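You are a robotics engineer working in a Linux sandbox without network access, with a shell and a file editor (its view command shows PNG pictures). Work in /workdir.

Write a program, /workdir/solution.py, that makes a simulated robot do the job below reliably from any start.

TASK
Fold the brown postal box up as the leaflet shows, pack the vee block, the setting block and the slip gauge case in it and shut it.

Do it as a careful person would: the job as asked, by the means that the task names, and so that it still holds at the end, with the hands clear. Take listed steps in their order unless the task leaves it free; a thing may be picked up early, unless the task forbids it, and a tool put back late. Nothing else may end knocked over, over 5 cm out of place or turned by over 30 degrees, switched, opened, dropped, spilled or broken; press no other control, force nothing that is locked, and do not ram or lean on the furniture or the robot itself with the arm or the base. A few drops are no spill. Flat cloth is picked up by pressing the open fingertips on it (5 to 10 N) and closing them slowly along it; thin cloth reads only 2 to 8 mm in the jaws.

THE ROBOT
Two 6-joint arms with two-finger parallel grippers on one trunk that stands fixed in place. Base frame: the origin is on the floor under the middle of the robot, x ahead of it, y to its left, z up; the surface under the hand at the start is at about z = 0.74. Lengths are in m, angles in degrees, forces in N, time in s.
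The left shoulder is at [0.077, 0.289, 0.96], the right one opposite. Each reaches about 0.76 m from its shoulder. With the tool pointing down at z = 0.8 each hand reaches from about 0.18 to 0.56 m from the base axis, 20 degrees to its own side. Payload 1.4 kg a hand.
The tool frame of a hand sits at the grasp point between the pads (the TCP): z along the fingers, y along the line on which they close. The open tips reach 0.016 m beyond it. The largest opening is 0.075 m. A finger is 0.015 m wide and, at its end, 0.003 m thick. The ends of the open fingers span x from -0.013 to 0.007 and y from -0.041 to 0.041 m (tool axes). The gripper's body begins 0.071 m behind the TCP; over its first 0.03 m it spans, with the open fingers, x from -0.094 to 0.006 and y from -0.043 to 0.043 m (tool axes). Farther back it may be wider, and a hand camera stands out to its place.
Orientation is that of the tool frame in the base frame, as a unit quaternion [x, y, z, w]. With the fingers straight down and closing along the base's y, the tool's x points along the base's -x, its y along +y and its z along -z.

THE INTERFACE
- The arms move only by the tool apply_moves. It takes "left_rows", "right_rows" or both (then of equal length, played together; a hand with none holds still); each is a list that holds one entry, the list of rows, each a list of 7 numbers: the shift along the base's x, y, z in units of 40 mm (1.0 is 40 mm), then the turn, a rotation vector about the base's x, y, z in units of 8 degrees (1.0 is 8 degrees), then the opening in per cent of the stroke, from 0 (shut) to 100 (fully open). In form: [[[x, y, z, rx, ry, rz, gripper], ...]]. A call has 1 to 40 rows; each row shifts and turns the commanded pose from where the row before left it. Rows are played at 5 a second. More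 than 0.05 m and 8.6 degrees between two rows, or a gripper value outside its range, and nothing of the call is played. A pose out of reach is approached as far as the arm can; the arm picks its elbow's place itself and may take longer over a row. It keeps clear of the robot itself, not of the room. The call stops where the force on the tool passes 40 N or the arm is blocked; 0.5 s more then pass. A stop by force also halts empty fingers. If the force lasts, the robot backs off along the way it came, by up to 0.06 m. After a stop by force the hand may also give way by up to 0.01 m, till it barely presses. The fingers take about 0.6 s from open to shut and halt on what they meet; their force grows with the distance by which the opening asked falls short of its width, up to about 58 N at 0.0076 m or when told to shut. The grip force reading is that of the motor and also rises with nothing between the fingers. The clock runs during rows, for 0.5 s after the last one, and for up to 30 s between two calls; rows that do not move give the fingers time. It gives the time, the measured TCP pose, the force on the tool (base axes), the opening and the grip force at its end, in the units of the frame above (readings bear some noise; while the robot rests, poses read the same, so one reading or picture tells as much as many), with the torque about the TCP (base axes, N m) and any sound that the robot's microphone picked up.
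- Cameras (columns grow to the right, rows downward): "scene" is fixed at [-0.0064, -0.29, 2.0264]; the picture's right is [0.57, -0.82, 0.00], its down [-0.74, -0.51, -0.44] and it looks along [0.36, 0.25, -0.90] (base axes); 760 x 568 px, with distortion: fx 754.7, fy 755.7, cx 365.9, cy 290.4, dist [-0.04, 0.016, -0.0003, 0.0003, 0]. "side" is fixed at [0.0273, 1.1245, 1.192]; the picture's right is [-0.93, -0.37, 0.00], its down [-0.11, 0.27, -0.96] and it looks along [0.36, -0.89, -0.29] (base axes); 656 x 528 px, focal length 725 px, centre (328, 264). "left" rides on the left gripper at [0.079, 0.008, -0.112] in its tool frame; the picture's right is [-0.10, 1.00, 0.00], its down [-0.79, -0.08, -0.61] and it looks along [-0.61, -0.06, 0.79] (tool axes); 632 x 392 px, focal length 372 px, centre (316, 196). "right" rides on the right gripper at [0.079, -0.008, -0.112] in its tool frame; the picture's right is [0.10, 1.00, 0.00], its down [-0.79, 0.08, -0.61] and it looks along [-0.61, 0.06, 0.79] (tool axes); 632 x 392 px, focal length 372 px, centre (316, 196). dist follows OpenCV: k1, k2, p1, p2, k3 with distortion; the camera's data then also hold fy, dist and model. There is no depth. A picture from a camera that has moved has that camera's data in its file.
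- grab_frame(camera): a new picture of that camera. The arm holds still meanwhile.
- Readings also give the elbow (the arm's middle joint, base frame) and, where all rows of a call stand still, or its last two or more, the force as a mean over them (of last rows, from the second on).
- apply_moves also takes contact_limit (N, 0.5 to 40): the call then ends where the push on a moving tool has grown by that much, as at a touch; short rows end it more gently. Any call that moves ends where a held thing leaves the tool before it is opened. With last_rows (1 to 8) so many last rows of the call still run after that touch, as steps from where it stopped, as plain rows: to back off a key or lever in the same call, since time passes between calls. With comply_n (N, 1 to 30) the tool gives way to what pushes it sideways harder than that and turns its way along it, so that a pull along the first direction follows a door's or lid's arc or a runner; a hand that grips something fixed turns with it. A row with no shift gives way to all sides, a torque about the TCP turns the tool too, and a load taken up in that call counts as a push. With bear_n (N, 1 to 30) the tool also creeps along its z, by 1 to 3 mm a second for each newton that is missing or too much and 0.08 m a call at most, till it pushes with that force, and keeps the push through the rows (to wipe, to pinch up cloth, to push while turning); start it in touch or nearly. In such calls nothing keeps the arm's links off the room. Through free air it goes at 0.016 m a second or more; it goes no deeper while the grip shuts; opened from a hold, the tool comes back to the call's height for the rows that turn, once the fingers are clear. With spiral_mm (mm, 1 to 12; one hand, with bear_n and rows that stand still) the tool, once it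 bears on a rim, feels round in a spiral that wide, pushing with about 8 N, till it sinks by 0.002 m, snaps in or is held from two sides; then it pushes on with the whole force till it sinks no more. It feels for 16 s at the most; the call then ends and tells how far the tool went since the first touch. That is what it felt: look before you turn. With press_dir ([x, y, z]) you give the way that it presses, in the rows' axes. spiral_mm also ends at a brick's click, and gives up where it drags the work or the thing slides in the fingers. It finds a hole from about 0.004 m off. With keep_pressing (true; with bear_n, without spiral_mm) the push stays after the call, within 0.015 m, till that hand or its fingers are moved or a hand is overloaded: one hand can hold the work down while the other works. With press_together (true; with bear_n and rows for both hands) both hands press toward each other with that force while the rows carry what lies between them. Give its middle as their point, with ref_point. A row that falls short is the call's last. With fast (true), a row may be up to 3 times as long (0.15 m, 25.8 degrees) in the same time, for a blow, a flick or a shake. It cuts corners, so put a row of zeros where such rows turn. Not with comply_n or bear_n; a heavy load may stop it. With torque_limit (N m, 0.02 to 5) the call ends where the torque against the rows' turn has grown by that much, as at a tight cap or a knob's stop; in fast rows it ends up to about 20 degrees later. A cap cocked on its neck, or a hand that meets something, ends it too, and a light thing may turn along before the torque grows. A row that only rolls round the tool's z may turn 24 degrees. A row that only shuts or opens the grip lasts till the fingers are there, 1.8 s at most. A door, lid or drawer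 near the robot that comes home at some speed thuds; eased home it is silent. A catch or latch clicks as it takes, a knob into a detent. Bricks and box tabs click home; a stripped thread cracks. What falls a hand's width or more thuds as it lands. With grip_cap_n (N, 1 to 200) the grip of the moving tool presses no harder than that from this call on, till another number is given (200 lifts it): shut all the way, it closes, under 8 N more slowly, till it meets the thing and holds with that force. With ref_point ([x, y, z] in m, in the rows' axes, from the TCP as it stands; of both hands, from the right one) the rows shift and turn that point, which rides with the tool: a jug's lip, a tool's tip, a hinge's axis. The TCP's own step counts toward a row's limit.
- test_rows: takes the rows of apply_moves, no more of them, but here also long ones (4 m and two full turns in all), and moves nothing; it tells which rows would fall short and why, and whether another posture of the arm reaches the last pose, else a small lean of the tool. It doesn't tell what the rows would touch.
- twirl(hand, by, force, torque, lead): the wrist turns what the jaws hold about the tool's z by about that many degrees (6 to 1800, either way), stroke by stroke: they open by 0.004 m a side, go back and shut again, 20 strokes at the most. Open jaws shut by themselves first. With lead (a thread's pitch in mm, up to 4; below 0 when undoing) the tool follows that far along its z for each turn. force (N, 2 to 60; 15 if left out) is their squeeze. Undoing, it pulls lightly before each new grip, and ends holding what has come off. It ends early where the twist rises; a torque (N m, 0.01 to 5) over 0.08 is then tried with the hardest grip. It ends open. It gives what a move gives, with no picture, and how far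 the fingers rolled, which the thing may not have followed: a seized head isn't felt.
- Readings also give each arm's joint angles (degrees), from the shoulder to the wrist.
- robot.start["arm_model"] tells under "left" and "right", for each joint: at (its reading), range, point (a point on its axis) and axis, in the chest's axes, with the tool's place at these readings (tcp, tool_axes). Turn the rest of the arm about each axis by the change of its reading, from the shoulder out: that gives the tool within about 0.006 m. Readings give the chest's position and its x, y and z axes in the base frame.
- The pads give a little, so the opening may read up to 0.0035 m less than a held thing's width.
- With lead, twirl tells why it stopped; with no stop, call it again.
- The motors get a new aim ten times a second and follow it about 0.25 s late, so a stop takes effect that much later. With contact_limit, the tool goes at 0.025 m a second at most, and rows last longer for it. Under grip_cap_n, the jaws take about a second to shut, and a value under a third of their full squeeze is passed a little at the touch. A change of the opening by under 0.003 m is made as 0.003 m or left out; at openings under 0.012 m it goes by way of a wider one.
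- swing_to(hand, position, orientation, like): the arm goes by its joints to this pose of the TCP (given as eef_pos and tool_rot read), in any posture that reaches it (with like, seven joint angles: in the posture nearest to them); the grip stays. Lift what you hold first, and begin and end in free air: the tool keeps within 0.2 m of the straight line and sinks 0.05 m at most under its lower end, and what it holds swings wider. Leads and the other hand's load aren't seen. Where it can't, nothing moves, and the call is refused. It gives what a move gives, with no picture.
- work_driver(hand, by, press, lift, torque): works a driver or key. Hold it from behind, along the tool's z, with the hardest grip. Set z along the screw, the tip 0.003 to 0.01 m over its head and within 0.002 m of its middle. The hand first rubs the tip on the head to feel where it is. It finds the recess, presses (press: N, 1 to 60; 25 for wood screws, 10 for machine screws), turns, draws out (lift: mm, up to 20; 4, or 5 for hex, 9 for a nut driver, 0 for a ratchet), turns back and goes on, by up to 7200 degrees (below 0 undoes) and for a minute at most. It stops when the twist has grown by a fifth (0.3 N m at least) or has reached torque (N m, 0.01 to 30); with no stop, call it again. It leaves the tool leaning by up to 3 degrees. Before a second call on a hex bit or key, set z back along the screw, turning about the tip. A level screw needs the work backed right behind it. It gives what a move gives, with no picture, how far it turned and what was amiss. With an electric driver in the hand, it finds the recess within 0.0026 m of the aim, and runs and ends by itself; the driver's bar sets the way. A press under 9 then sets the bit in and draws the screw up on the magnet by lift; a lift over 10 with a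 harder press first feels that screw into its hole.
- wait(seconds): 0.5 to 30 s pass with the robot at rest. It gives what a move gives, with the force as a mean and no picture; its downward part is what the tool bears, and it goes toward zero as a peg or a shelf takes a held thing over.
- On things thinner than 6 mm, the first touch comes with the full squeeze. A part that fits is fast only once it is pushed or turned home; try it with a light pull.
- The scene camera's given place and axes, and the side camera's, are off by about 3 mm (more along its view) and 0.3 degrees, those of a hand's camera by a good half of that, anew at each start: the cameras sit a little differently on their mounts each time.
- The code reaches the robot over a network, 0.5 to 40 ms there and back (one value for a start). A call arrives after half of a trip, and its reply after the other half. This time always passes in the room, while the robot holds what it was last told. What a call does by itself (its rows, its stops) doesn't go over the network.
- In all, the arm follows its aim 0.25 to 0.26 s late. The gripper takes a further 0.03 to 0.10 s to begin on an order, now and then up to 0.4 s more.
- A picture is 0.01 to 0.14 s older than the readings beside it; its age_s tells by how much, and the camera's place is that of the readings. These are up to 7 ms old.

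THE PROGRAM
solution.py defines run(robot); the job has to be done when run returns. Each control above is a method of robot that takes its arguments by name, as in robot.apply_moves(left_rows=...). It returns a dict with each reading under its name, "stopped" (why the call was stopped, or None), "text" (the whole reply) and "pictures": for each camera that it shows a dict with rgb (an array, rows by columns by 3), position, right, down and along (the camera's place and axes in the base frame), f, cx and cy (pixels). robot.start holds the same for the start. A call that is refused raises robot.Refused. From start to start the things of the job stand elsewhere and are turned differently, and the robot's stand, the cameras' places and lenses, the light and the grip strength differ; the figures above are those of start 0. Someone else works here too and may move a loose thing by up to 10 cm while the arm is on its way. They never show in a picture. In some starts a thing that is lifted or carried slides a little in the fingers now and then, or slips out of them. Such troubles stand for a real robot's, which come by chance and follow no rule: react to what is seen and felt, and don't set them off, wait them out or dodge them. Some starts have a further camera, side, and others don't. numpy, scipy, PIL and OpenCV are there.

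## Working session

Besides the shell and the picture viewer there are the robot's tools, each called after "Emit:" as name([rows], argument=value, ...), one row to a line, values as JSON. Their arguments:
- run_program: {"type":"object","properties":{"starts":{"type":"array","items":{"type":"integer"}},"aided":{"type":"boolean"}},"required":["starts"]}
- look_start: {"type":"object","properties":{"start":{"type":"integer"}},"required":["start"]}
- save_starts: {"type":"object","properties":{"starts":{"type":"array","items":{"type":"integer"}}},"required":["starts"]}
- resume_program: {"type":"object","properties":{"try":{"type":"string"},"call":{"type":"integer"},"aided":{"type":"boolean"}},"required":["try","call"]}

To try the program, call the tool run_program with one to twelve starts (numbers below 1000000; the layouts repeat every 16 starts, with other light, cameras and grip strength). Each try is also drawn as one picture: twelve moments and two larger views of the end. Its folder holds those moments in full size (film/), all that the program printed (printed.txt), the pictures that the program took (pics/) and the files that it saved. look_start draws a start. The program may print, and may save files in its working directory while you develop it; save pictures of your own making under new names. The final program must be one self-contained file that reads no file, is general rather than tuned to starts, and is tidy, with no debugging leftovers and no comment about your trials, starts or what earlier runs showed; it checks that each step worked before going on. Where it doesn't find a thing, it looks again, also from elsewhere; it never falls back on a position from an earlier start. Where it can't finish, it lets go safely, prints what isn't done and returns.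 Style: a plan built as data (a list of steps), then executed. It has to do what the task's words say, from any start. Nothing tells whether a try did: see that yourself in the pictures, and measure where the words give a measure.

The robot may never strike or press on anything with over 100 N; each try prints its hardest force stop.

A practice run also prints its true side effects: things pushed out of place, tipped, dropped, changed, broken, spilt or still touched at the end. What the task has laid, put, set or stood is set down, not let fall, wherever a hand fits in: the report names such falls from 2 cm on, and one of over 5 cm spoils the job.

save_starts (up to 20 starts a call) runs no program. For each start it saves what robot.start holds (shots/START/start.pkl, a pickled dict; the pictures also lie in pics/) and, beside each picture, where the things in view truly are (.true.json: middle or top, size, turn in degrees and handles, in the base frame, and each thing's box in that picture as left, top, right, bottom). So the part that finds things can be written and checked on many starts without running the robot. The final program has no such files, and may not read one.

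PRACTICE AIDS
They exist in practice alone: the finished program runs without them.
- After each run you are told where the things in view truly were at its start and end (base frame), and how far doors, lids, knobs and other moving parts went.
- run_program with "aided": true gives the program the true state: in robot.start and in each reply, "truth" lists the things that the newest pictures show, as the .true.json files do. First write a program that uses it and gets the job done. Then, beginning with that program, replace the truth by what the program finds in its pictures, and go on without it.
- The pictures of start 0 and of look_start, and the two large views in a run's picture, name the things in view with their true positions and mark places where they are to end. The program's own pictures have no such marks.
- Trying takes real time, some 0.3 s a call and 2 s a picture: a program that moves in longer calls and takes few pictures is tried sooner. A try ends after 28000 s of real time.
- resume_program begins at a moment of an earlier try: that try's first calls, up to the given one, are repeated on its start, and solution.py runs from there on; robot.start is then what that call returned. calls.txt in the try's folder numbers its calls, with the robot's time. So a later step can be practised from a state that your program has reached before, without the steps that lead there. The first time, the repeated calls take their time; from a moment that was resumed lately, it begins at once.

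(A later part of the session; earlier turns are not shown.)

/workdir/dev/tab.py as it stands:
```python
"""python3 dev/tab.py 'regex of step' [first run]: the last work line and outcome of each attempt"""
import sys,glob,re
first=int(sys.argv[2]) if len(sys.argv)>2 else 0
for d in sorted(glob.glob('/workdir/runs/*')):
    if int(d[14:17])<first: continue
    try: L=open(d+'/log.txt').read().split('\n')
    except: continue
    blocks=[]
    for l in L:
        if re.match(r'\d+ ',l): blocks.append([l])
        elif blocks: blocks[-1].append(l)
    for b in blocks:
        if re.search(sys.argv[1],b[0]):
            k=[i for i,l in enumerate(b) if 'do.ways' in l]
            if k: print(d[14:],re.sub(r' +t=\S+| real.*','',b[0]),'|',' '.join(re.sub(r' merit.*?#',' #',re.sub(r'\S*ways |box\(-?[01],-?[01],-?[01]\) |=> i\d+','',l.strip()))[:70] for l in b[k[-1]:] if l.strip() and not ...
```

```bash
cd /workdir && cat dev/moves.py
```

```text
from motion import *


def hand_axes(fingers, camera_side):
    z = unit(fingers)
    x = unit(np.array(camera_side, float) - z * (z @ camera_side))
    return np.c_[x, cross_matrix(z) @ x, z]


def pose(tip, R, opening, finger=0, **how):
    """A key from lengths in mm; with `finger` (+1 or -1 along the tool's y) the place is that finger's tip."""
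    return Key((np.array(tip, float) - R[:, 1] * finger * opening / 2) / 1000, R, opening / 1000, **how)


def on_panel(name, angles, out, along=0.0, above=0.0):
    """A point (mm) given from the middle of a panel's crease, and the panel's axes: out, along, above."""
    middle, way = HINGES[name]
    R, t = panel_frame(name, angles)
    axes = R @ np.c_[cross_matrix(UP) @ way, way, UP]
    return (R @ middle + t) * 1000 + axes @ [out, along, above], axes


def pinch(name, angles, out, along, slant, camera, opening, above=0.0, roll=0.0, **how):
    """The fingers on both faces of a panel, pointing at its crease but for the slant."""
    tip, axes = on_panel(name, angles, out, along, above)
    c, s = math.cos(rad(slant)), math.sin(rad(slant))
    R = about(axes[:, 1], roll) @ hand_axes(axes @ [-c, s, 0], axes @ [s, c, 0] * camera)
    return pose(tip, R, opening, **how)


def variants(way, **choices):
    return [way(**dict(zip(choices, values))) for values in product(*choices.values())]


def pins(us, vs, best, force):
    """Press the blank onto the table with the shut fingers, near the line along which it will be pushed."""
    def way(spot, lean, yaw):
        down = pose((*spot, 3), spin(rad([*lean, 0])) @ Rz(yaw) @ DOWN, 0, push=-force * UP)
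        return 0.2 * np.hypot(*lean) + 0.08 * math.dist(spot, best), [down.but(shift=50 * UP), down.but(shift=4 * UP), down]
    return variants(way, spot=product(us, vs), lean=product((-22, 0, 22), repeat=2), yaw=range(0, 360, 45))


def flicks(name, length, places, leans, now, stages):
    """Push on a panel's edge, towards its crease, and carry it up by friction through stages of
    (angles, distance from the crease, force inwards, force down)."""
    out, along = on_panel(name, {}, 0)[1].T[:2]
    force, height = stages[0][2], on_panel(name, now, length)[0][2]
    under = min(height - 3, 10) if height > 8 else 1.5
    stages = [stage for stage in stages[:-3] if on_panel(name, stage[0], length)[0][2] > height + 5] + stages[-3:]

    def way(place, tilt, camera, lean):
        R = about(out, tilt) @ about(np.cross(UP, out), lean) @ hand_axes(-UP, camera * along)

        def at(angles, s, inward, down=-1.0, above=-under, **how):
            return pose(on_panel(name, angles, s, place, above)[0], R, 60, np.sign(R[:, 1] @ out), push=-inward * out - down * UP, **how)
        if height > 8:
            meet = [at(now, length, 0, 0, pace=0.6), at(now, length, 0.6 * force, 0.25 * force, pace=0.6)]
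            near = meet[0].but(shift=12 * out)
        else:
            near, *meet = (at({}, length + 8, 0, 2, pace=0.5), at({}, length, force, 3, pace=0.6, pause=2), at({}, length, 3, 9, pause=2),
                           at({}, length, force, 3, note='feel'), at({}, length, force, 0))
        clear = at(*stages[-3][:2], 0, 0, -22)
        return 0.4 * abs(tilt) + 0.3 * abs(lean - leans[0]) + 0.05 * abs(place), [
            near.but(shift=45 * UP), near.but(shift=8 * UP, note='settle'), near, *meet,
            *[at(*stage, pace=0.6) for stage in stages[:-1]], at(*stages[-1], above=-1.5, pause=4), clear, clear.but(shift=35 * UP)]
    return variants(way, place=places, tilt=(-20, -12, -6, 0, 6, 12, 20), camera=(-1, 1), lean=leans)


def lifts(ear, angles):
    length, place = 49 if 'front' in ear else 47.2, -4 * np.sign(HINGES[ear][0][0] * HINGES[ear][1][0])
    return flicks(ear, length, [place], (4.5, 2, 8), angles, [({ear: a}, length - inset, *push) for a, inset, *push in (
        (13, 0, 6.5), (26, 0, 5.5, 1), (42, 1, 4, 2.5), (60, 5, 2.4, 1.5), (80, 11, 1.7, 0), (112, 13, 1.4, 0))])


def wall(front, top, inner):
    return {'front': front, 'top': top, 'inner': inner}


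def raises(angles):
    return flicks('inner', 35.6, (-12, 0, 12), (16, 10), angles, [(wall(front, bend, bend), out, force) for front, bend, out, force in (
        (18, 6, 35.6, 5), (35, 10, 35.6, 4.5), (52, 10, 33, 3.5), (72, 10, 28, 3.5), (90, 10, 22, 3.5))])


def ajar(angle):
    """The back and the lid when the lid has come up that far from flat."""
    back = min(0.58 * angle, 90)
    return {'back': back, 'lid': angle - back}


def hoists(angles):
    return flicks('flap', 30.2, (-40, 0, 40), (20, 12), angles, [({'back': back, 'lid': lid}, out, force) for back, lid, out, force in (
        (16, 10, 30, 2), (26, 24, 26, 2), (36, 34, 20, 1.5), (50, 42, 15, 1.3), (70, 48, 12, 1.3))])


def hauls(ear, angles):
    """Stand a side up by its lifted ear, and turn the ear back so that it won't prop the side."""
    side = PANELS[ear][0]
    outward = np.sign(HINGES[ear][0][0] * HINGES[ear][1][0])
    first, (hinge, axis) = angles[side], HINGES[side]

    def way(start, end, camera, bend):
        def at(a, e, slant, torque=0.0, g=0, above=0, **how):
            key = pinch(ear, {ear: e, side: a}, 24, 5 * outward, -slant * outward, camera, g, above, **how)
            swing = np.cross(axis, key.tip - hinge)
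            return key._replace(tip=key.tip + 0.008 * key.R[:, 2], push=torque * swing / (swing @ swing))
        wide, last = at(first, bend, start, 0, 50, -10), at(65, -5, end, 0, 36, pause=1)
        return 0.08 * abs(start - 30) + 0.08 * abs(end - 60) + 0.1 * abs(bend - 65), [
            wide.but(back=45), wide, at(first, bend, start, 0, 24, pace=0.4), at(first, bend, start, pause=2, note='pinched'),
            at(first + 30, bend - 5, (2 * start + end) / 3, 0.16), at(first / 2 + 60, bend - 20, (start + 2 * end) / 3, 0.16),
            at(88, 10, end, 0.12), at(105, -50, end, 0.12, pause=3), at(65, -5, end), last, last.but(back=45)]
    return variants(way, start=(-10, 10, 30), end=(60, 75, 90, 105), camera=(-1, 1), bend=(60, 75))


def lifted(angles, by):
    """The creases when the lid has been pushed up by so many degrees."""
    back = min(angles['back'] + 0.58 * by, 90)
    return {**angles, 'back': back, 'lid': angles['back'] + angles['lid'] + by - back}


def lid_grasps(upper):
    """Slants and camera sides that keep the fingers' broad side off the lid."""
    if not upper:
        return list(product((-30, -15, 0, 15, 30), (-1, 1)))
    return [(-upper * slant, upper) for slant in (30, 45, 60, 75, 90)] + [(-upper * slant, -upper) for slant in (25, 40, 55)]


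def rolls(name, angles):
    """Pinch a wing or the flap of the raised lid and roll it in."""
    now, upper = angles['back'] + angles['lid'], np.sign(HINGES[name][1][1])

    def way(along, grasp, early, lifts, top):
        at = lambda by, a, g=0, **how: pinch(name, {**lifted(angles, by), name: a}, 17, along, *grasp, g, squeeze=45, **how)
        (first, last), start, rest = lifts, angles[name] + early, 0.5 * top
        grip = at(first, start, pause=2, note='pinched')

        def behind(by, gap, opening, **how):
            tip, axes = on_panel(name, lifted(angles, by), 17, along, -gap - early / 5)
            return pose(tip, grip.R, opening, -np.sign(grip.R[:, 1] @ axes[:, 2]), **how)
        wide, free = behind(0, 15, 60), at(max(last, 20 - now) if last < 0 else 0.6 * last, rest, 30, pause=1)._replace(R=at(last, rest).R)
        return 0.1 * early + 0.2 * (140 - top) + 0.05 * abs(first - 15), [
            wide.but(back=45), wide, behind(first, 2, 40), behind(first, 2, 16, pace=0.3), grip,
            *[at(*both) for both in np.linspace((first, start), (last, top), 5)[1:-1]],
            at(last, top, pause=4), at(last, (top + rest) / 2), at(last, rest), at(last, rest, 20), free, free.but(back=45)]
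    if name == 'flap':
        return variants(way, along=(-30, 0, 30), grasp=lid_grasps(upper), early=(20, 35),
                        lifts=[(6, 8 - now), (6, 25 - now)], top=(110, 125, 140))
    return variants(way, along=[38 * upper], grasp=lid_grasps(upper), early=(15, 30, 45), lifts=[(by, by) for by in (8, 20, 35)], top=(120, 140))


def presses(angles):
    """Press on the top of the front wall with the shut fingers."""
    def way(place, across, along, yaw):
        on = pose((place, -66.5, 43), Ry(along) @ Rx(across) @ Rz(yaw) @ DOWN, 0)
        return 0.5 * abs(across) + 0.2 * abs(along) + 0.05 * abs(place), [
            on.but(shift=45 * UP), on.but(shift=6 * UP, note='settle'), on, on.but(push=-7 * UP, pause=1, note='borne'),
            on.but(push=-27 * UP, pause=3), on, on.but(shift=45 * UP)]
    return variants(way, place=(-30, 0, 30), across=(-12, 0, 12), along=(-15, 0, 15), yaw=(90, 270))


def levels(angles):
    """Press the tray back down when the box has come to rest on its lid."""
    def way(lean, yaw):
        keys = [pose(1000 * put(bend('back', -share * angles['back']), on_blank((0, 25))) + 4 * UP, Rx(-lean) @ Rz(yaw) @ DOWN, 0, pace=0.4)
                for share in (1.3, 0.8, 0.4, 0.1)]
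        return 0.2 * abs(lean - 30), [keys[0].but(back=50), *keys, keys[-1].but(back=70)]
    return variants(way, lean=(20, 30, 40), yaw=range(0, 360, 45))


def crimps(ear, angles):
    """Sweep an ear round with one finger while the other keeps outside the side, then squeeze the two flat together."""
    hinge, axes = on_panel(ear, {PANELS[ear][0]: 90}, 0)
    out, inward = axes[:, 0], axes[:, 2]
    now = rad(angles[ear])

    def way(lean, tilt):
        R = about(out, lean) @ about(np.cross(UP, out), tilt) @ hand_axes(-UP, -out)

        def at(beyond, within, opening, push=(0, 0), **how):
            return pose(hinge - 5 * UP + beyond * out + within * inward, R, opening, np.sign(R[:, 1] @ inward),
                        push=push[0] * out + push[1] * inward, squeeze=8, **how)
        far = 36 + 0.4 * max(-tilt, 0)
        first = at(far, min(47 * math.sin(now) - 22, 0), 14)
        free, last = at(20, 20, 34, pause=1), at(-40, 18, 42).but(shift=6 * UP)
        return 0.3 * abs(lean) + 0.2 * abs(tilt), [
            first.but(back=50), first, at(far, 0, 14, (0, 1)), at(far - 8, 16, 30, (-1, 1)), at(far / 2 - 10, 26, 42, (-1.5, 0)),
            at(-18, 22, 36, (-1.5, -1), pace=0.7), at(-24, 12, 18, (-1, 0), pace=0.4), at(-24, 5, 0, (-1, 0), pause=5),
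            at(-24, 18, 30, pace=0.5), at(0, 24, 38), free, free.but(back=32), last.but(back=26), last,
            last.but(24, shift=13.5 * inward, push=3.5 * inward, pause=2), last, last.but(back=45)]
    return variants(way, lean=(-12, 0, 12), tilt=(-30, -15, 0, 15, 30))


def strokes(angles, stages, leanings, ending):
    """Lead the inner wall with one finger, while the other keeps outside the front, through stages of (front, top, inner,
    the first's distance from the crease, share of the lean, the other's distance from the front, force inwards, force down)."""
    def way(tilt, camera, leaning):
        upright = Ry(tilt) @ hand_axes(-UP, (camera, 0, 0))

        def at(front, top, inner, out=stages[0][3], lean=1, slack=None, inward=0, down=0, above=-2, **how):
            tip, R = on_panel('inner', wall(front, top, inner), out, 0, above)[0], Rx(lean * leaning) @ upright
            foot, axes = on_panel('front', {'front': front}, 0, 0, -1.5)
            opening = 50 if slack is None else (tip - foot) @ axes[:, 2] / abs(R[:, 1] @ axes[:, 2]) + slack
            return pose(tip, R, opening, np.sign(R[1, 1]), push=np.array([0, inward, -down]), pace=0.5 if down < 8 else 0.22,
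                        pause=1, squeeze=16, **how)
        first = at(angles['front'], angles['top'], angles['inner'], note='settle', above=-18)
        return 0.3 * abs(tilt) + 0.3 * (leanings[0] - leaning), [first.but(back=40), first, *[at(*stage) for stage in stages], *ending(at, upright)]
    return variants(way, tilt=(-24, -12, 0, 12, 24), camera=(-1, 1), leaning=leanings)


def bends(angles):
    """Stand the front up and bend its top over onto the ears."""
    return strokes(angles, [(*creases, 25, 1, None, *push) for creases, push in (
        ((70, 8, 5), (2, 0)), ((90, 16, 12), (5, 1)), ((90, 32, 19), (5, 3)), ((90, 45, 27), (2, 5.5)), ((88, 80, 20), (-1.5, 9)),
        ((88, 90, 25), (-2, 14)), ((88, 90, 25), (-2, 14)), ((80, 75, 10), (0, 2)))], (16, 8),
        lambda at, _: [at(60, 57, 2, above=-20), at(60, 57, 2, above=-20).but(back=40)])


def tucks(angles):
    """Catch the front between the fingers and stand it up, roll the inner wall down over the ears, and rock the shut
    fingers so that they drive its tabs into the slots."""
    rest, first = angles['top'] + angles['inner'], max(angles['front'] + 8, 64)

    def stage(front, curl, out, lean, slack, inward, extra=0):
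        strain = max(curl - rest, 8)
        top, dip = min(54 + 0.7 * strain, 90), rad(front + rest + strain - 180)
        spring = 6 * min(strain / 70, 1) * (math.cos(dip) + 0.3 * math.sin(dip))
        return front, top, rest + strain - top, out, lean, slack, inward, spring + extra

    def ending(at, R):
        first, low, rocked = (pose((0, -68.2 - lean / 8, 9), Rx(-lean) @ R, 0, squeeze=45) for lean in (6, -1, 21))
        rock = [rocked.but(push=-12 * UP, pace=0.5, pause=2), rocked.but(push=-6 * UP),
                rocked.but(push=-3 * UP, pause=1, squeeze=3), low.but(pause=1, squeeze=3)]
        return [first.but(12, push=-2.5 * UP, pace=0.4, squeeze=16), first.but(push=-2.5 * UP, pause=4, squeeze=16, note='doubled'),
                first.but(push=-2 * UP, pause=2), low.but(push=2 * UP, pause=4), low.but(pause=2, squeeze=3), low.but(pause=3), *rock,
                low.but(pause=3, note='pinched'), *rock, low.but(30, pause=2), low.but(30, back=58)]
    return strokes(angles, [
        stage(first, 180 - first, 27, 1, 16, 0.5), stage(first, 180 - first, 27, 1, 1, 2), stage(77, 118, 22, 0.7, 0, 3),
        stage(87, 122, 21, 0.35, 0, 3), stage(89, 135, 22, 0.15, 1, 1), stage(90, 146, 25, 0.1, 2, -1),
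        stage(90, 154, 27, 0, 3.5, -1, 1)], (36, 30, 24), ending)


def steers(angles, handles, frames, down):
    """Pinch the box by a standing side or ear and take it through frames, bearing down on it."""
    def way(name, along, slant, camera, steep):
        place = along if 'side' in name else 5 * np.sign(HINGES[name][0][0] * HINGES[name][1][0])

        def at(opening, **how):
            return pinch(name, {**angles, name: min(angles[name] + steep, 90)}, 18 if 'side' in name else 24, place, slant, camera,
                         opening, squeeze=45 if down else 30, **how)
        last = at(30, pause=1).within(frames[-1])
        return 0.1 * abs(slant) + 0.1 * steep, [
            at(40).but(back=45), at(40), at(0, pause=2, note='pinched'),
            *[at(0).within(frame)._replace(push=-down * UP) for frame in frames], at(0, pause=1).within(frames[-1]), last, last.but(back=45)]
    return variants(way, name=handles, along=(-35, 0, 35), slant=range(-45, 46, 15), camera=(-1, 1), steep=(5, 20))


def slides(angles, handles, now, goal):
    """Slide the box from one (x, y, yaw) to another."""
    return steers(angles, handles, [relative(frame_at(*place), frame_at(*now)) for place in np.linspace(now, goal, 5)[1:]], 0)


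def rocks(crease, by, angles):
    """Rock the tray over a crease and back, so that the table bends up the panel beyond it."""
    return steers(angles, ['side-', 'side+'], [bend(crease, -by * s) for s in (0.25, 0.5, 0.75, 1, 1, 1, 0.75, 0.5, 0.25, 0)], 5)


def rakes(name, length, anchor, top, angles):
    """Press one finger on the card inside a standing panel, and with the other bend the panel over to `top` degrees."""
    out, along = on_panel(name, {}, 0)[1].T[:2]
    raised = [{key: s * angles[key] for key in ('back', 'lid')} for s in ((1, 0.6, 0.3, 0) if 'wing' in name else (0,))]
    hold, first = min(length - 4, 0.6 * anchor), min(anchor, 60 - length * math.cos(rad(angles[name])))

    def way(place, tilt, camera):
        def at(lean, opening, down=0, inward=0, state={}, above=1.5, anchor=anchor, **how):
            R = about(out, tilt) @ about(np.cross(UP, out), -lean) @ hand_axes(-UP, camera * along)
            tip = on_panel(name, state, -anchor, place, 1.5)[0] + (above - 1.5) * UP
            return pose(tip, R, opening, -np.sign(R[:, 1] @ out), push=-down * UP - inward * out, squeeze=22, **how)

        def over(angle, **how):
            span = anchor + hold * np.exp(1j * rad(angle))
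            return at(deg(np.angle(span)), abs(span), np.interp(angle, (125, 150, 175), (13, 21, 26)), np.interp(angle, (120, 170), (0, 5)), **how)
        near = [at(3, 75, state=state, above=7, anchor=first) for state in raised]
        clear = [at(18, 75, state=state, above=8) for state in raised[::-1]]
        return 0.3 * abs(tilt) + 0.05 * abs(place), [
            near[0].but(shift=45 * UP), *near, near[-1].but(note='settle'), at(3, 75, above=6), at(3, 75, above=0), at(3, 75, 16, -2.5),
            at(3, anchor + 0.25 * length, 16, -1.5, pace=0.25, pause=2), at(18, 0.95 * anchor + 0.4 * length, 15, -1.5, pace=0.6),
            over(95, pace=0.5), over(120, pace=0.2), *[over(angle, pace=0.4, pause=1) for angle in range(135, top, 15)], over(top, pause=8),
            over(top - 20), at(26, 70, 14, -2, pace=0.3, pause=2), at(18, 75, 14, -2.5), *clear, clear[-1].but(shift=45 * UP)]
    return variants(way, place=(-20, 0, 20), tilt=(-24, -12, 0, 12, 24), camera=(-1, 1))


def over(item, R):
    """A pose near one with these axes from which the camera sees an item steeply and whole."""
    excess = max(deg(math.asin(-R[2, 0])) - 20, 0)
    R = about(R[:, 1], excess) @ R
    return pose(item.size[2] / 2 * UP, R, 75).but(back=75 + 3 * excess, shift=(15 + 3 * excess) * R[:, 0] + (10 + excess / 2) * UP)


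def hands_over(item, lying, goal, rise, skews=(0,)):
    """Take an item that lies at one frame and set it down at another, `rise` mm above the table on the way.
    Jaws that close askew turn it square."""
    def way(camera, lean, turn, quarter, skew):
        R = Ry(camera * lean) @ hand_axes(-UP, (camera, 0, 0))
        low = pose((8 * R[0, 2], 0, 4 + 6 * abs(R[0, 2])), R, 0, squeeze=50)
        start, end = (lying[0] @ Rz(quarter + skew), lying[1]), (goal[0] @ Rz(turn), goal[1])
        swing, loose = unspin(end[0] @ start[0].T), min(item.size[0], item.size[1] + 3) + 7
        gate = end[1] + unit(start[1] - end[1]) * min(0.16, 0.8 * math.dist(start[1], end[1]))
        if end[1][2] > CARD / 2 and gate[1] > 0.07:
            gate = np.array([math.copysign(0.16, gate[0]), 0.07, 0])

        def high(share, place, **how):
            return low.but(shift=rise * UP, push=item.weight * UP, **how).within((spin(share * swing) @ start[0], place * [1, 1, 0]))
        above, beside = [loose + 3] * 2 if lying[1][2] > CARD / 2 else [75, 75 if skew else loose + 16]
        take = [over(item, R), low.but(above, shift=28 * UP, note='settle'), low.but(beside), low.but(pause=4, note='gripped')]
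        leave = [low.but(push=-2 * UP, pace=0.5, pause=1, note='set_down'), low.but(loose, pause=3), low.but(loose, shift=80 * UP)]
        return 0.15 * abs(lean - 5) + 0.3 * abs(skew) + quarter / 30, [
            *[key.within(start) for key in take], high(0, start[1], note='trim'), high(0.5, (start[1] + gate) / 2),
            high(1, gate, note='trim'), high(1, end[1], note='trim'), *[key.within(end) for key in leave]]
    return variants(way, camera=(-1, 1), lean=range(-25, 46, 5 if len(skews) == 1 else 10), turn=(0, 180),
                    quarter=range(0, 180, round(deg(item.period()))), skew=skews)


def packs(item, start):
    return hands_over(item, start, (np.eye(3), item.slot()), 48)


def nudges(item, start, turn, stroke, bearing):
    """Push an item along the table with the shut fingers; the push and the arm's bearing are turned so far from its length."""
    frame, face = (start[0] @ Rz(turn), start[1]), np.abs(Rz(turn)[:2, 0]) @ item.size[:2] / 2

    def way(heading, lean, roll):
        R = Rz(bearing - turn + heading) @ Ry(-lean) @ Rz(roll) @ DOWN
        balls = 1000 * ((FINGER_BALLS[:, :3] * [1, np.sign(R[0, 1]), 1] - TIP * UP) @ R.T + FINGER_BALLS[:, 3:] * [1, 0, -1])
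        lead = max(map(tuple, balls[balls[:, 2] < item.size[2] - 10]))
        on = pose((-face - lead[0], 3 * R[1, 2] - lead[1], 11), R, 0)
        drag = item.weight * (np.array([0.4, 0, 0]) + np.array([0.7, 0, -2.2]) * max(-R[0, 2], 0))
        return 0.1 * lean + 0.1 * lead[0], [key.within(frame) for key in (
            over(item, R), on.but(shift=(-9, 0, 35)), on.but(shift=(-10, 0, 10), note='settle'), on.but(shift=(-10, 0, 0)), on.but(pace=0.3),
            *[on.but(shift=(by, 0, 0), push=drag, pace=0.6, pause=1) for by in (4, stroke)],
            on.but(shift=(stroke - 8, 0, 4)), on.but(back=30, shift=(stroke - 8, 0, 45)))]
    return variants(way, heading=range(-32, 33, 8), lean=(10, 30, 45, 55, 62), roll=range(0, 360, 90))


def draws(shift):
    """Press on the blank with the shut fingers and draw it along the table."""
    pull = 3.3 * unit(shift) - 6 * UP

    def way(heading, lean, roll):
        on = pose((0, 30, 3), Rz(heading) @ Ry(lean) @ Rz(roll) @ DOWN, 0)
        return 0.1 * lean, [
            on.but(shift=60 * UP), on.but(shift=8 * UP, note='settle'), on.but(shift=-2 * UP, pace=0.3), on.but(push=-6 * UP), on.but(push=pull),
            on.but(shift=shift, push=pull, pace=0.7, pause=3), on.but(shift=shift, push=-6 * UP), on.but(shift=shift),
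            on.but(shift=shift + 60 * UP)]
    return variants(way, heading=range(0, 360, 20), lean=(0, 20, 40), roll=range(0, 360, 90))


def shuts(angles):
    """Stroke the lid over so that the back wall leads, draw the flap in with the other finger, and press the lid home."""
    back, lid = angles['back'], angles['lid']
    stages = [(85, 5, 120), (90, 15, 118), (90, 30, 115), (90, 45, 112, 0.8), (90, 58, 110, 0.6)] if lid < 30 else [
        (back + 8, lid + 2, 62), (75, max(lid, 56), 64), (88, 60, 76, 0.8), (90, 64, 92, 0.6)]

    def way(camera, tilt, leaning, place):
        def at(spot, lean, opening=0, push=(0, 0), **how):
            R = Rx(-lean) @ Ry(tilt) @ hand_axes(-UP, (camera, 0, 0))
            return pose((place, *spot[-2:]), R, opening, np.sign(R[1, 1]), push=np.array([0.0, *push]), squeeze=10, **how)

        def behind(back, lid, out, share=1.0, gap=4, **how):
            return at(on_panel('lid', {'back': back, 'lid': lid}, out, 0, -gap)[0], share * leaning, **how)

        def hook(back, gap, **how):
            key = behind(back, lid, 135, 0.8, 1.5, **how)
            return key._replace(tip=key.tip + 0.024 * key.R[:, 2] + [0, gap / 1000, 0])
        first, *rise = [behind(back, lid, stages[0][2], gap=25)] if back + lid > 75 else [
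            hook(back, 22), *[hook(angle, 0, push=(-1, 0)) for angle in np.linspace(back, 80 - lid, 4)]]
        return 0.3 * abs(tilt) + 0.2 * (40 - leaning) + 0.05 * abs(place), [
            first.but(back=40), first, *rise, *[behind(*stage, pace=0.6) for stage in stages], at((-28, 82), 14, 0, (-0.5, -1)),
            at((-28, 82), 12, 52, (-0.5, -1), pause=2), at((-28, 82), -8, 50, (-0.5, -1), pace=0.5, pause=1),
            at((-28, 82), -16, 40, (0, -1), pace=0.4), at((-28, 82), -24, 32, (0.5, -1), pace=0.4),
            at((-26, 82), -30, 26, (2, -1), pace=0.4, pause=2), at((-28, 55), -28, 26, (2, -2), pace=0.4, pause=2),
            at((-30, 54), -14, 32, (0, -2), pace=0.5), at((-30, 52), 12, 40, (0, -2), pause=1),
            at((-30, 43), 10, 40, (0, -3), pace=0.5, pause=2), at((-30, 60), 10, 40), at((0, 140), 10, 40)]
    return variants(way, camera=(-1, 1), tilt=(-24, -12, 0, 12, 24), leaning=(30, 40), place=(-30, 0, 30))


def gazes(target, distance, roll):
    """Point a hand's camera at a place (base frame), with the hand rolled about that far."""
    def way(pitch, yaw, extra):
        R = Rz(yaw) @ Ry(-pitch) @ Rz(roll + extra) @ DOWN
        tip = target - R @ (np.array([-0.35, 0, 0.93]) * distance + [0.079, 0, -0.112 - TIP])
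        return 0.1 * (abs(pitch - 10) + abs(extra)), [Key(tip, R, STROKE)]
    return variants(way, pitch=range(-10, 61, 10), yaw=range(-45, 46, 15), extra=(-20, 0, 20))
```

```bash
cd /workdir && cat dev/motion.py
```

```text
from finding import *

LAG = rad([0.35, 1.1, 0.8, 0.7, 0.75, 0.65])
STIFFNESS = np.array([80.0, 80, 80, 10, 10, 10])
ROOMY = 16


class Key(NamedTuple):
    """A pose on a hand's way: the point between the fingertips, the tool's axes, and how to get there."""
    tip: np.ndarray
    R: np.ndarray
    opening: float
    push: np.ndarray = np.zeros(3)
    twist: np.ndarray = np.zeros(3)
    pace: float = 1.0
    pause: int = 0
    note: str = ''
    squeeze: float = 30.0

    def within(self, frame):
        R, t = frame
        return self._replace(tip=R @ self.tip + t, R=R @ self.R, push=R @ self.push, twist=R @ self.twist)

    def but(self, opening=None, back=0.0, shift=(0, 0, 0), **changes):
        """A plain key near this one; lengths in mm."""
        return Key(self.tip + (np.array(shift) - back * self.R[:, 2]) / 1000, self.R,
                   self.opening if opening is None else opening / 1000, **{'squeeze': self.squeeze, **changes})


# Where each hand waits, with its camera on the middle of the table.
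LOOKOUTS = {'left': Key(np.array([0.31, 0.39, 0.96]), Rz(-72) @ Ry(-15) @ DOWN, STROKE),
            'right': Key(np.array([0.29, -0.30, 0.96]), Rz(66) @ Ry(-24) @ DOWN, STROKE)}


def columns(keys, *fields):
    return [np.array([getattr(key, field) for key in keys]) for field in fields]


class Arm:
    def __init__(self, name, start):
        self.name = name
        self.chain = Chain(start['arm_model'][name], np.array(start['chest position']))
        self.read(start)
        self.forget()

    def read(self, reply):
        coarse = rad(np.array(reply[self.name + '_joint angles'])[self.chain.used])
        J = self.chain.jacobian(coarse)[:3]
        miss = np.array(reply[self.name + '_eef_pos']) - self.chain.forward(coarse)[0]
        self.q = coarse + J.T @ np.linalg.solve(J @ J.T + 0.01 * np.eye(3), miss)
        self.opening = reply[self.name + '_gripper_width']

    def forget(self):
        """Take the measured pose for the commanded one."""
        self.goal, self.command, self.grip = self.q, self.chain.forward(self.q)[:2], self.opening
        self.lag, self.key, self.unsure = np.zeros(6), None, True

    def astray(self):
        """Whether, in free air, the robot's command may differ from the one reckoned here."""
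        (p, R), (wanted_p, wanted_R) = self.chain.forward(self.q)[:2], self.chain.forward(self.goal)[:2]
        return self.unsure or math.dist(p, wanted_p) > 0.01 or np.linalg.norm(unspin(R @ wanted_R.T)) > rad(3)

    def friction(self, q):
        p, R, points, axes = self.chain.forward(q)
        masses = np.vstack([points[2:], p + R @ [-0.04, 0, -0.09]]) - points[1]
        load = [12.5, 7.25, 2.25, 4, 6] @ np.cross(masses, UP) @ axes[1]
        return LAG * [1, 0.55 + abs(load) / 14, 1, 1, 1, 1]

    def row(self, q, opening, longest):
        """The row that brings the joints to q in spite of their friction."""
        self.lag = np.clip(self.lag + (q - self.goal) / rad(0.2), -1, 1) if (q != self.goal).any() else self.lag
        p, R = self.chain.forward(np.clip(q + self.lag * self.friction(q), *(self.chain.limits + [0.02, -0.02]).T))[:2]
        shift, turn = p - self.command[0], deg(unspin(R @ self.command[1].T))
        shift *= min(1, longest * 0.049 / (np.linalg.norm(shift) + 1e-12))
        turn *= min(1, longest * 8.5 / (np.linalg.norm(turn) + 1e-12))
        self.goal, self.grip = q, opening
        self.command = (self.command[0] + shift, spin(rad(turn)) @ self.command[1])
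        return [*(shift / 0.04).tolist(), *(turn / 8).tolist(), float(np.clip(opening / STROKE * 100, 0, 100))]


class Body:
    """Moves the arms to true poses, allowing for the errors of their readings and the softness of their joints."""

    def __init__(self, robot):
        self.robot = robot
        self.arms = {hand: Arm(hand, robot.start) for hand in HANDS}
        self.world = World({hand: arm.chain for hand, arm in self.arms.items()})
        self.casts, self.blocks, self.bounds = {}, {}, None
        self.reply, self.laden, self.heard, self.offset = robot.start, None, '', np.zeros(3)
        self.mover, self.failures = HANDS[0], 0

    def take(self, reply):
        self.reply = reply
        self.heard += ' '.join(re.findall(r'heard:.*', reply['text']))
        for arm in self.arms.values():
            arm.read(reply)

    def view(self, camera, reply=None):
        reply, arm = reply or self.robot.grab_frame(camera=camera), self.arms.get(camera)
        view = View(camera, reply['pictures'][camera], arm and arm.q, self.casts.get(camera))
        self.casts[camera] = view.cast
        self.world.aim(view)
        view.hide(block_corners(np.eye(3), 0, CHEST))
        for hand in HANDS:
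            for solid in arm_solids(self.balls(hand), 0.002 if hand == camera else 0.012):
                view.hide(solid)
        return view

    def feet(self):
        return [self.arms[hand].chain.foot[:2] for hand in HANDS]

    def key_at(self, hand, q):
        p, R = self.world.arm(hand, q)[:2]
        return Key(p + TIP * R[:, 2], R, self.arms[hand].grip)

    def measured(self, hand):
        return self.key_at(hand, self.arms[hand].q)

    def wanted(self, hand):
        return self.arms[hand].key or self.key_at(hand, self.arms[hand].goal)

    def readings(self, hand, tip, R):
        """The joint readings at true poses, and how far each lies beyond the arm's length."""
        turn, shift = self.world.foot(hand)
        true, over = self.arms[hand].chain.inverse((tip - TIP * R[..., 2] - shift) @ turn, turn.T @ R)
        q = true
        for _ in range(3):
            q = true - self.world.joint_error(hand, q)
        return q, over

    def solve(self, hand, tip, R, push=None, twist=None):
        """Joint angles to ask for, and by how many degrees or mm they keep within the arm's range."""
        chain = self.arms[hand].chain
        asked, over = self.readings(hand, tip, R)
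        if push is not None:
            points, axes = self.world.arm(hand, asked)[2:]
            moments = np.cross(tip[..., None, :] - points, push[..., None, :]) + twist[..., None, :]
            asked = asked + (moments * axes).sum(-1) / STIFFNESS
        margin = deg(np.minimum(asked - chain.limits[:, 0], chain.limits[:, 1] - asked)) - [0, 0, 18, 0, 0, 0]
        return asked, np.minimum(margin.min(-1) - 2, -over * np.where(over > 0, 200, 1000))

    def joints(self, hand, keys):
        return self.solve(hand, *columns(keys, 'tip', 'R', 'push', 'twist'))

    def balls(self, hand, q=None, opening=None):
        arm = self.arms[hand]
        q, opening = (arm.q, arm.opening) if q is None else (q, opening)
        return arm_balls(arm.chain, self.world.arm(hand, q), opening)

    def told_balls(self, hand, q, opening):
        """The arm as the robot's own guard against collisions sees it."""
        chain = self.arms[hand].chain
        return arm_balls(chain, chain.forward(q), opening)

    def claim(self, hand):
        """The room that an arm takes now."""
        return np.stack([self.balls(hand), self.told_balls(hand, self.arms[hand].goal, self.arms[hand].grip)])

    def gaps(self, hand, asked, opening, partner=None, centres=None, box=None, touch=None):
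        """Room to spare, in mm, for each row of joint angles. The fingers may meet the panels in `touch`."""
        told = self.told_balls(hand, asked, opening)
        centres = self.balls(hand, asked, opening) if centres is None else centres
        column = self.arms[hand].chain.foot + [[0, 0, 0.8], [0, 0, 1.0]]
        (Rb, tb), placed = box or (self.world.box(), fold(self.world.angles()))
        far = BALL_DEPTH > (0 if touch is None else 0.05)
        apart, radii = centres[:, far], RADII[far]
        gaps = {'table': apart[..., 2] - radii - TABLE_Z + 0.002,
                'box': panel_gaps(placed, (apart - tb) @ Rb) - radii + 0.004,
                'chest': np.minimum(block_gaps(CHEST, told) - 0.021, block_gaps(CHEST, centres) - 0.005) - RADII,
                'shoulder': (block_gaps(column, told) - RADII)[:, :HAND_COUNT] - 0.075,
                'upper arm': np.linalg.norm(told[:, HAND_COUNT - 1, None] - told[:, -2:], axis=-1) - 0.085}
        if touch is not None:
            near = ~far & (BALL_DEPTH > 0.005)
            others = [name for name in NAMES if name not in touch]
            gaps['fingers'] = 3 * (panel_gaps(placed, (centres[:, near] - tb) @ Rb, others) - RADII[near])
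            low = centres[..., 2] < TABLE_Z + 0.008
            gaps['edge'] = np.where(low, inside(self.world.table, centres[..., :2]) - 0.004, 1)
        if self.bounds is not None:
            gaps['walls'] = inside(self.bounds, centres[:, COARSE, :2]) - RADII[COARSE] + ROOMY / 1000
        for name, (R, t, bounds) in self.blocks.items():
            gap = block_gaps(bounds, (centres - t) @ R) - RADII
            gaps[name] = gap - 0.012 if name == 'leaflet' else 2 * gap
        if partner is not None:
            gaps['other arm'] = arm_gaps(centres, told, partner)[:, None]
        return {name: 1000 * gap.min(-1) for name, gap in gaps.items()}

    def play(self, hand, way, **options):
        """Play rows of (joint angles, opening)."""
        arm, idle, self.mover = self.arms[hand], self.arms[other(hand)], hand
        while way:
            rows = [arm.row(*step, 3 if 'fast' in options else 1) for step in way[:40]]
            self.take(self.robot.apply_moves(**{hand + '_rows': [rows]}, **options))
            stopped, held = self.reply['stopped'] or '', idle.key
            if stopped:
                arm.forget()
                idle.forget()
                if self.laden or 'left the tool' not in stopped:
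                    raise Trouble(stopped)
                if held:
                    self.follow(idle.name, [held])
            elif 'out of reach' in self.reply['text']:
                arm.forget()
                raise Trouble(f'the {hand} hand fell short')
            row = re.search(r'row (\d+)', stopped)
            way = way[max(1, int(row[1])) if row else 40:]

    def follow(self, hand, keys):
        """Go through keys on straight lines."""
        rows = [self.wanted(hand)]
        for b in keys:
            a = rows[-1]
            turn = unspin(b.R @ a.R.T)
            count = math.ceil(max(math.dist(a.tip, b.tip) / 0.012, deg(np.linalg.norm(turn)) / 5.5,
                                  math.dist(a.push, b.push) / 3, 0.01) / b.pace)
            rows += [Key(a.tip + s * (b.tip - a.tip), spin(s * turn) @ a.R, *(x + s * (y - x) for x, y in zip(a[2:5], b[2:5])))
                     for s in np.arange(1, count) / count] + [b] * (1 + b.pause)
        q, margin = self.joints(hand, rows[1:])
        if margin.min() < -2:
            raise Trouble(f'out of reach of the {hand} hand')
        self.play(hand, [(angles, key.opening) for angles, key in zip(q, rows[1:])], grip_cap_n=keys[-1].squeeze)
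        self.arms[hand].key = keys[-1]

    def settle(self, hand):
        """Nudge the joints that friction holds off their goals."""
        arm = self.arms[hand]
        for _ in range(2):
            if np.linalg.norm(self.measured(hand).tip - self.key_at(hand, arm.goal).tip) < 0.0015:
                break
            miss = arm.goal - arm.q
            grow = np.where(miss * arm.lag > 0, np.minimum(np.abs(miss) / arm.friction(arm.q), 1), 0)
            arm.lag = np.where(np.abs(miss) > rad(0.12), np.sign(miss) * (1 + grow), 0)
            self.play(hand, [(arm.goal, arm.grip)] * 2)

    def trim(self, hand):
        """Make up for the sag under a load."""
        goal, shift = self.wanted(hand), np.zeros(3)
        for _ in range(3):
            miss = goal.tip - self.offset - self.measured(hand).tip
            if np.linalg.norm(miss) < 0.003:
                break
            shift += 0.8 * miss
            self.follow(hand, [goal._replace(tip=goal.tip + shift, pause=1)])
        self.offset = self.offset + shift

    def feel(self, hand):
        """Take over where the edge that a finger pushes on has turned out to be."""
        way = unit(self.wanted(hand).push * [1, 1, 0])
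        self.offset = way * np.clip((self.measured(hand).tip - self.wanted(hand).tip) @ way, -0.008, 0.008)

    def borne(self, hand):
        if self.measured(hand).tip[2] < self.wanted(hand).tip[2] - 0.011:
            raise Trouble('the fingers missed the wall')

    def pinched(self, hand):
        if not 0.0007 < self.arms[hand].opening < 0.012:
            raise Trouble('the fingers did not close on the card')

    def doubled(self, hand):
        if self.arms[hand].opening > 0.027:
            raise Trouble('the inner wall did not come down')

    def gripped(self, hand):
        if not 0.034 < self.arms[hand].opening < 0.049:
            raise Trouble('the item is not in the fingers')
        self.laden = self.laden or self.wanted(hand)

    def set_down(self, hand):
        self.gripped(hand)
        self.laden = None

    def perform(self, hand, keys):
        """Go through keys given in the box's frame, and at each note do what it names."""
        part, self.offset = [], np.zeros(3)
        for key, after in zip(keys, [*keys[1:], None]):
            R, t = self.world.box()
            part.append(key.within((R, t + self.offset)))
            if key.note or after is None or after.squeeze != key.squeeze:
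                self.follow(hand, part)
                part = []
            if key.note:
                getattr(self, key.note)(hand)

    def route(self, hand, key):
        """Joint angles at the corners of a free way to the key."""
        arm, partner = self.arms[hand], self.claim(other(hand))
        here, box = self.key_at(hand, arm.goal), (self.world.box(), fold(self.world.angles()))
        opening = max(arm.grip, key.opening)

        def room(q, opening=opening):
            return np.min(list(self.gaps(hand, q, opening, partner, box=box).values()), axis=0)

        side = 1 if hand == 'left' else -1
        vias = [k.but(back=back, shift=shift) for k in (here, key)
                for back, shift in ((40, (0, 0, 20)), (0, (0, 0, 70)), (0, (-30, 0, 150)), (0, (0, 90 * side, 60)))]
        q, margin = self.joints(hand, [key, *vias, LOOKOUTS[hand]])
        if margin[0] < -1:
            raise Trouble(f'out of reach of the {hand} hand')
        nodes = np.vstack([arm.goal, q[margin >= -1]])
        chance = np.random.default_rng(0)
        pairs = chance.integers(len(nodes), size=(40, 2))
        nodes = np.vstack([nodes, np.clip(nodes[pairs].mean(1) + chance.normal(0, 0.3, (40, 6)),
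                                          *(arm.chain.limits + [0.1, -0.1]).T)])
        ends = room(nodes)
        keep = (ends > ROOMY) | (np.arange(len(nodes)) < 2)
        nodes, ends = nodes[keep], np.minimum(ends[keep] - 2, ROOMY)
        lengths = cdist(nodes, nodes, 'seuclidean', V=[0.3, 0.3, 0.3, 1, 1, 2]) + 0.3
        while True:
            total, before = dijkstra(lengths, indices=1, return_predecessors=True)
            if np.isinf(total[0]):
                raise Trouble(f'no free way for the {hand} hand')
            chain = [0]
            while chain[-1] != 1:
                chain.append(before[chain[-1]])
            for a, b in zip(chain, chain[1:]):
                s = np.linspace(0, 1, 5 + int(lengths[a, b] * 9))
                need = np.minimum(np.minimum(ends[a] + 25 * s, ends[b] + 25 * (1 - s)), ROOMY)
                if (room(nodes[a] + s[:, None] * (nodes[b] - nodes[a])) < need).any():
                    lengths[a, b] = lengths[b, a] = 0
                    break
            else:
                return nodes[chain]

    def travel(self, hand, key):
        """Go to a key through free air."""
        arm, corners, rows = self.arms[hand], self.route(hand, key), []
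        self.world.slacken(hand, key is LOOKOUTS[hand])
        for a, b in zip(corners, corners[1:]):
            p, R = arm.chain.forward(np.linspace(a, b, 11))[:2]
            turns = deg(np.linalg.norm(unspin(R[1:] @ R[:-1].transpose(0, 2, 1)), axis=1))
            count = math.ceil(10 * max(np.linalg.norm(np.diff(p, axis=0), axis=1).max() / 0.05, turns.max() / 13)) + 1
            rows += [a + s * (b - a) for s in np.minimum((np.arange(count) + 0.5) / (count - 1 + 1e-9), 1)]
        self.play(hand, [(q, key.opening) for q in rows + rows[-1:]], fast=True)
        if arm.astray():
            with suppress(self.robot.Refused):
                self.take(self.robot.swing_to(hand=hand, position=arm.command[0].tolist(), like=self.reply[hand + '_joint angles'],
                                              orientation=Rotation.from_matrix(arm.command[1]).as_quat().tolist()))
                arm.unsure = False
        arm.key = key

    def park(self, hand):
        if self.arms[hand].key is not LOOKOUTS[hand]:
            self.travel(hand, LOOKOUTS[hand])

    def rate(self, hand, options, box, touch, partner=None):
        """The room, in mm or degrees, that a hand has in each way of doing a thing, and the room that it takes."""
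        (Rb, tb), count = box[0], len(options)
        tip, R, opening, push, twist = (np.array([[key[i] for key in keys] for _, keys in options]) for i in range(5))
        tip, R = tip @ Rb.T + tb, Rb @ R
        asked, margin = self.solve(hand, tip, R, push @ Rb.T, twist @ Rb.T)
        room = np.where(np.abs(np.diff(asked[..., 5], axis=1)).max(1, initial=0) < 2.6, margin.min(1), -90)
        claims, self.why = [None] * count, ['joints'] * count
        for i, q in zip(np.flatnonzero(room > 0), self.readings(hand, tip[room > 0], R[room > 0])[0]):
            centres = self.balls(hand, q, opening[i])
            gaps = {'joints': room[i], **self.gaps(hand, asked[i], opening[i], partner, centres, box, touch)}
            self.why[i] = min(gaps, key=lambda name: gaps[name].min())
            room[i] = gaps[self.why[i]].min()
            claims[i] = np.concatenate([centres, self.told_balls(hand, asked[i], opening[i])])
        return room, claims

    def choose(self, options, holds=None, hands=HANDS, frame=None, angles=None, touch=NAMES):
        """The best of several (cost, keys in the box's frame) ways to do one thing, and to hold the box meanwhile."""
        box = (frame or self.world.box(), fold({**self.world.angles(), **(angles or {})}))
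        best, chance = Choice(-np.inf, -np.inf, None, None, []), np.random.default_rng(self.failures)
        for hand in hands:
            idle = other(hand)
            costs = [cost for cost, _ in options] + min(self.failures, 2) * chance.uniform(0, 4, len(options))
            q = self.joints(idle, [LOOKOUTS[idle]])[0][0]
            waiting = None if holds else np.stack([self.balls(idle, q, STROKE), self.told_balls(idle, q, STROKE)])
            room, claims = self.rate(hand, options, box, touch, waiting)
            worth, why = merit(room, costs), self.why
            order = np.argsort(-worth)
            if not holds or worth.max() <= 0:
                best = max(best, Choice(worth.max(), room[order[0]], hand, order[0], [], why[order[0]]))
                continue
            own, taken = self.rate(idle, holds, box, ())
            free = np.flatnonzero(own > 0)
            held = np.array([[half[-1] for half in np.split(taken[k], 2)] for k in free])
            for i in order[:40 * bool(len(free))]:
                if worth[i] <= max(best.merit, 0):
                    break
                left = np.minimum(np.minimum(own[free], room[i]), 1000 * arm_gaps(held[:, 0], held[:, 1], claims[i]))
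                both = merit(left, [costs[i] + holds[k][0] for k in free])
                k = both.argmax()
                if both[k] > best.merit:
                    best = Choice(both[k], left[k], hand, i, holds[free[k]][1], f'{why[i]} {room[i]:.0f}')
        return best


class Choice(NamedTuple):
    merit: float
    room: float
    hand: str
    index: int
    hold: list
    why: str = ''


def arm_gaps(centres, told, partner):
    """The room between rows of one arm's postures and all that the other claims, truly and to the robot's guard."""
    gaps = []
    for mine, theirs, spare in zip((centres, told), np.split(partner, 2), (0.008, 0.018)):
        between = cdist(mine[:, COARSE].reshape(-1, 3), theirs[:, COARSE].reshape(-1, 3))
        between = (between - np.tile(RADII[COARSE], len(theirs))).min(1).reshape(len(mine), -1)
        gaps.append((between - RADII[COARSE]).min(1) - spare)
    return np.minimum(*gaps)


def merit(room, cost):
    """Above zero where there is room at all."""
    return np.where(room > 0, 100 + np.minimum(room, ROOMY) - cost, room)
```

```bash
cd /workdir && python3 dev/tab.py 'bend its top' 100 | cut -c1-220 | tail -70
```

```text
100_start1 15 bend its top over call=325 | right room 12 #8 (401,68,23)  fr=50 tp=54 in=24 peak 23
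100_start4 15 bend its top over call=241 | right room 17 #4 (405,105,23)  fr=51 tp=54 in=23 peak 21
100_start5 15 bend its top over call=329 | right room 15 #8 (408,65,15)  fr=51 tp=50 in=27 peak 21
100_start6 15 bend its top over call=240 | right room 13 #8 (398,72,23)  fr=51 tp=53 in=24 peak 23
110_start11 15 bend its top over call=257 | right room 18 #4 (404,70,24)  fr=51 tp=53 in=24 peak 21
110_start15 15 bend its top over call=223 | right room 13 #4 (408,71,23) bend its top over: stopped in row 37 (right hand): the force on the to  box(0,-5,1) fr=51 tp=49 in=25 peak 23 |
110_start2 15 bend its top over call=256 | right room 17 #4 (404,69,23)  s-=91 fe-=87 fr=51 tp=53 in=25 peak 22
110_start8 15 bend its top over call=323 | right room 19 #4 (410,69,23) bend its top over: stopped in row 35 (right hand): the force on the to  s-=90 fe-=87 fr=51 tp=51 in=22 peak 21
110_start9 15 bend its top over call=256 | right room 15 #4 (400,155,15)  s+=90 fr=50 tp=53 in=28 peak 21 | err in-6
129_start0 15 bend its top over call=230 | right room 18 #4 (411,64,23)  box(2,-2,-0) s-=90 fe-=86 fr=52 tp=54 in=26 peak 25
129_start12 15 bend its top over call=250 | right room 17 #4 (400,122,16)  fr=50 tp=55 in=28 peak 21 | err in-6
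129_start13 15 bend its top over call=304 | right room 19 #4 (405,72,23)  s-=90 fr=51 tp=54 in=25 peak 23
129_start14 15 bend its top over call=273 | right room 17 #4 (410,69,24)  fr=52 tp=53 in=26 peak 21
129_start3 15 bend its top over call=251 | right room 14 #4 (424,126,24)  fr=50 tp=55 in=26 peak 22
129_start7 15 bend its top over call=284 | right room 19 #4 (397,69,24)  fr=51 tp=54 in=26 peak 21
134_start18 15 bend its top over call=277 | right room 17 #4 (406,71,23)  fr=52 tp=54 in=25 peak 22
134_start20 15 bend its top over call=303 | right room 16 #4 (402,112,24)  s-=89 fr=51 tp=53 in=26 peak 21
134_start21 15 bend its top over call=286 | right room 15 #4 (408,85,23)  s-=90 fe-=86 fr=51 tp=54 in=25 peak 19
134_start22 15 bend its top over call=268 | right room 18 #4 (399,91,23)  s-=78 s+=77 fr=54 tp=31 in=6 peak 20 | err tp+11 in-10
134_start22 15 bend its top over call=283 | right room 7 #8 (400,91,23)  fr=45 peak 21 | err tp+14 in-17
134_start22 15 bend its top over call=298 | right room 17 #4 (400,90,23)  peak 21 | err tp+8 in-8
134_start22 15 bend its top over call=313 | right room 7 #8 (400,90,23)  peak 20 | err tp+8 in-7
134_start22 15 bend its top over call=328 | right room 17 #4 (400,90,23)  peak 21
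134_start22 15 bend its top over call=343 | right room 16 #4 (400,89,23)  peak 22 | err tp-10 in+7
134_start22 15 bend its top over call=358 | right room 7 #8 (401,89,23)  peak 21 | err tp-11 in+9
134_start22 15 bend its top over call=373 | right room 17 #4 (401,89,23)  peak 21
134_start26 15 bend its top over call=297 | right room 16 #4 (406,151,16)  box(1,-2,-0) s+=90 fr=49 tp=54 in=30 peak 24 | err tp+5
134_start28 15 bend its top over call=259 | right room 13 #8 (404,45,23)  fr=51 tp=54 in=25 peak 21
135_start22 15 bend its top over call=268 | right room 18 #4 (399,91,23)  s-=73 s+=73 fr=58 tp=32 peak 22 | err tp-8 in+9
135_start22 15 bend its top over call=296 | right room 7 #8 (399,91,23)  fr=46 peak 22 | err tp-10 in+9
143_start17 15 bend its top over call=275 | right room 17 #8 (364,67,23)  s-=88 s+=91 fe-=85 fe+=87 fr=52 tp=54 in=26 peak 26
143_start19 15 bend its top over call=245 | right room 20 #8 (423,139,-0)  s-=90 fe-=86 fr=49 tp=55 in=30 peak 19
143_start22 15 bend its top over call=247 | right room 19 #4 (408,66,23)  s-=90 fe-=86 fr=50 tp=54 in=26 peak 22
143_start23 15 bend its top over call=291 | right room 19 #4 (398,66,23)  s-=90 s+=90 fe-=87 fr=52 tp=55 in=26 peak 21
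143_start24 15 bend its top over call=335 | right room 19 #4 (408,70,24) bend its top over: stopped in row 40 (right hand): the force on the to  box(2,2,1) s-=90 fe-=86 fr=51 tp=50 in=
143_start26 15 bend its top over call=287 | right room 17 #4 (407,145,23)  s-=88 fr=49 tp=55 in=27 peak 22
148_start22 15 bend its top over call=240 | right room 13 #8 (398,66,23)  s+=90 fe+=87 fr=51 tp=54 in=25 peak 22
148_start25 15 bend its top over call=242 | right room 15 #4 (401,173,15)  s-=91 s+=91 fe-=87 fe+=87 tp=48 in=24 peak 22
148_start26 15 bend its top over call=299 | right room 12 #8 (404,67,23)  fr=52 tp=55 in=24 peak 22
148_start27 15 bend its top over call=266 | right room 13 #8 (367,72,23)  fr=52 tp=54 in=24 peak 22
148_start29 15 bend its top over call=264 | right room 14 #4 (404,69,24)  s-=84 fr=53 tp=35 in=12 peak 21
148_start29 15 bend its top over call=279 | right room 13 #4 (405,69,24)  fr=46 peak 22 | err tp-6
148_start29 15 bend its top over call=293 | right room 13 #4 (405,68,24)  peak 21 | err tp-10 in+11
148_start29 15 bend its top over call=307 | right room 15 #0 (405,68,24)  peak 22 | err in-7
148_start29 15 bend its top over call=322 | right room 13 #4 (404,68,24)  fr=45 peak 21 | err tp-7 in+7
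148_start29 15 bend its top over call=337 | right room 13 #4 (404,67,24)  peak 21
148_start29 15 bend its top over call=352 | right room 19 #4 (404,67,24)  peak 21 | err tp-9 in+10
148_start29 15 bend its top over call=367 | right room 19 #4 (405,68,24)  peak 22
148_start30 15 bend its top over call=246 | right room 18 #4 (407,71,23)  s-=90 fe-=87 fr=52 tp=54 in=25 peak 20
148_start31 15 bend its top over call=240 | right room 17 #4 (406,66,23)  s-=91 fe-=87 fr=52 tp=55 in=26 peak 23
148_start32 15 bend its top over call=276 | right room 16 #4 (406,86,23)  box(2,-1,-0) s-=92 fe-=88 fr=52 tp=52 in=25 peak 24
```

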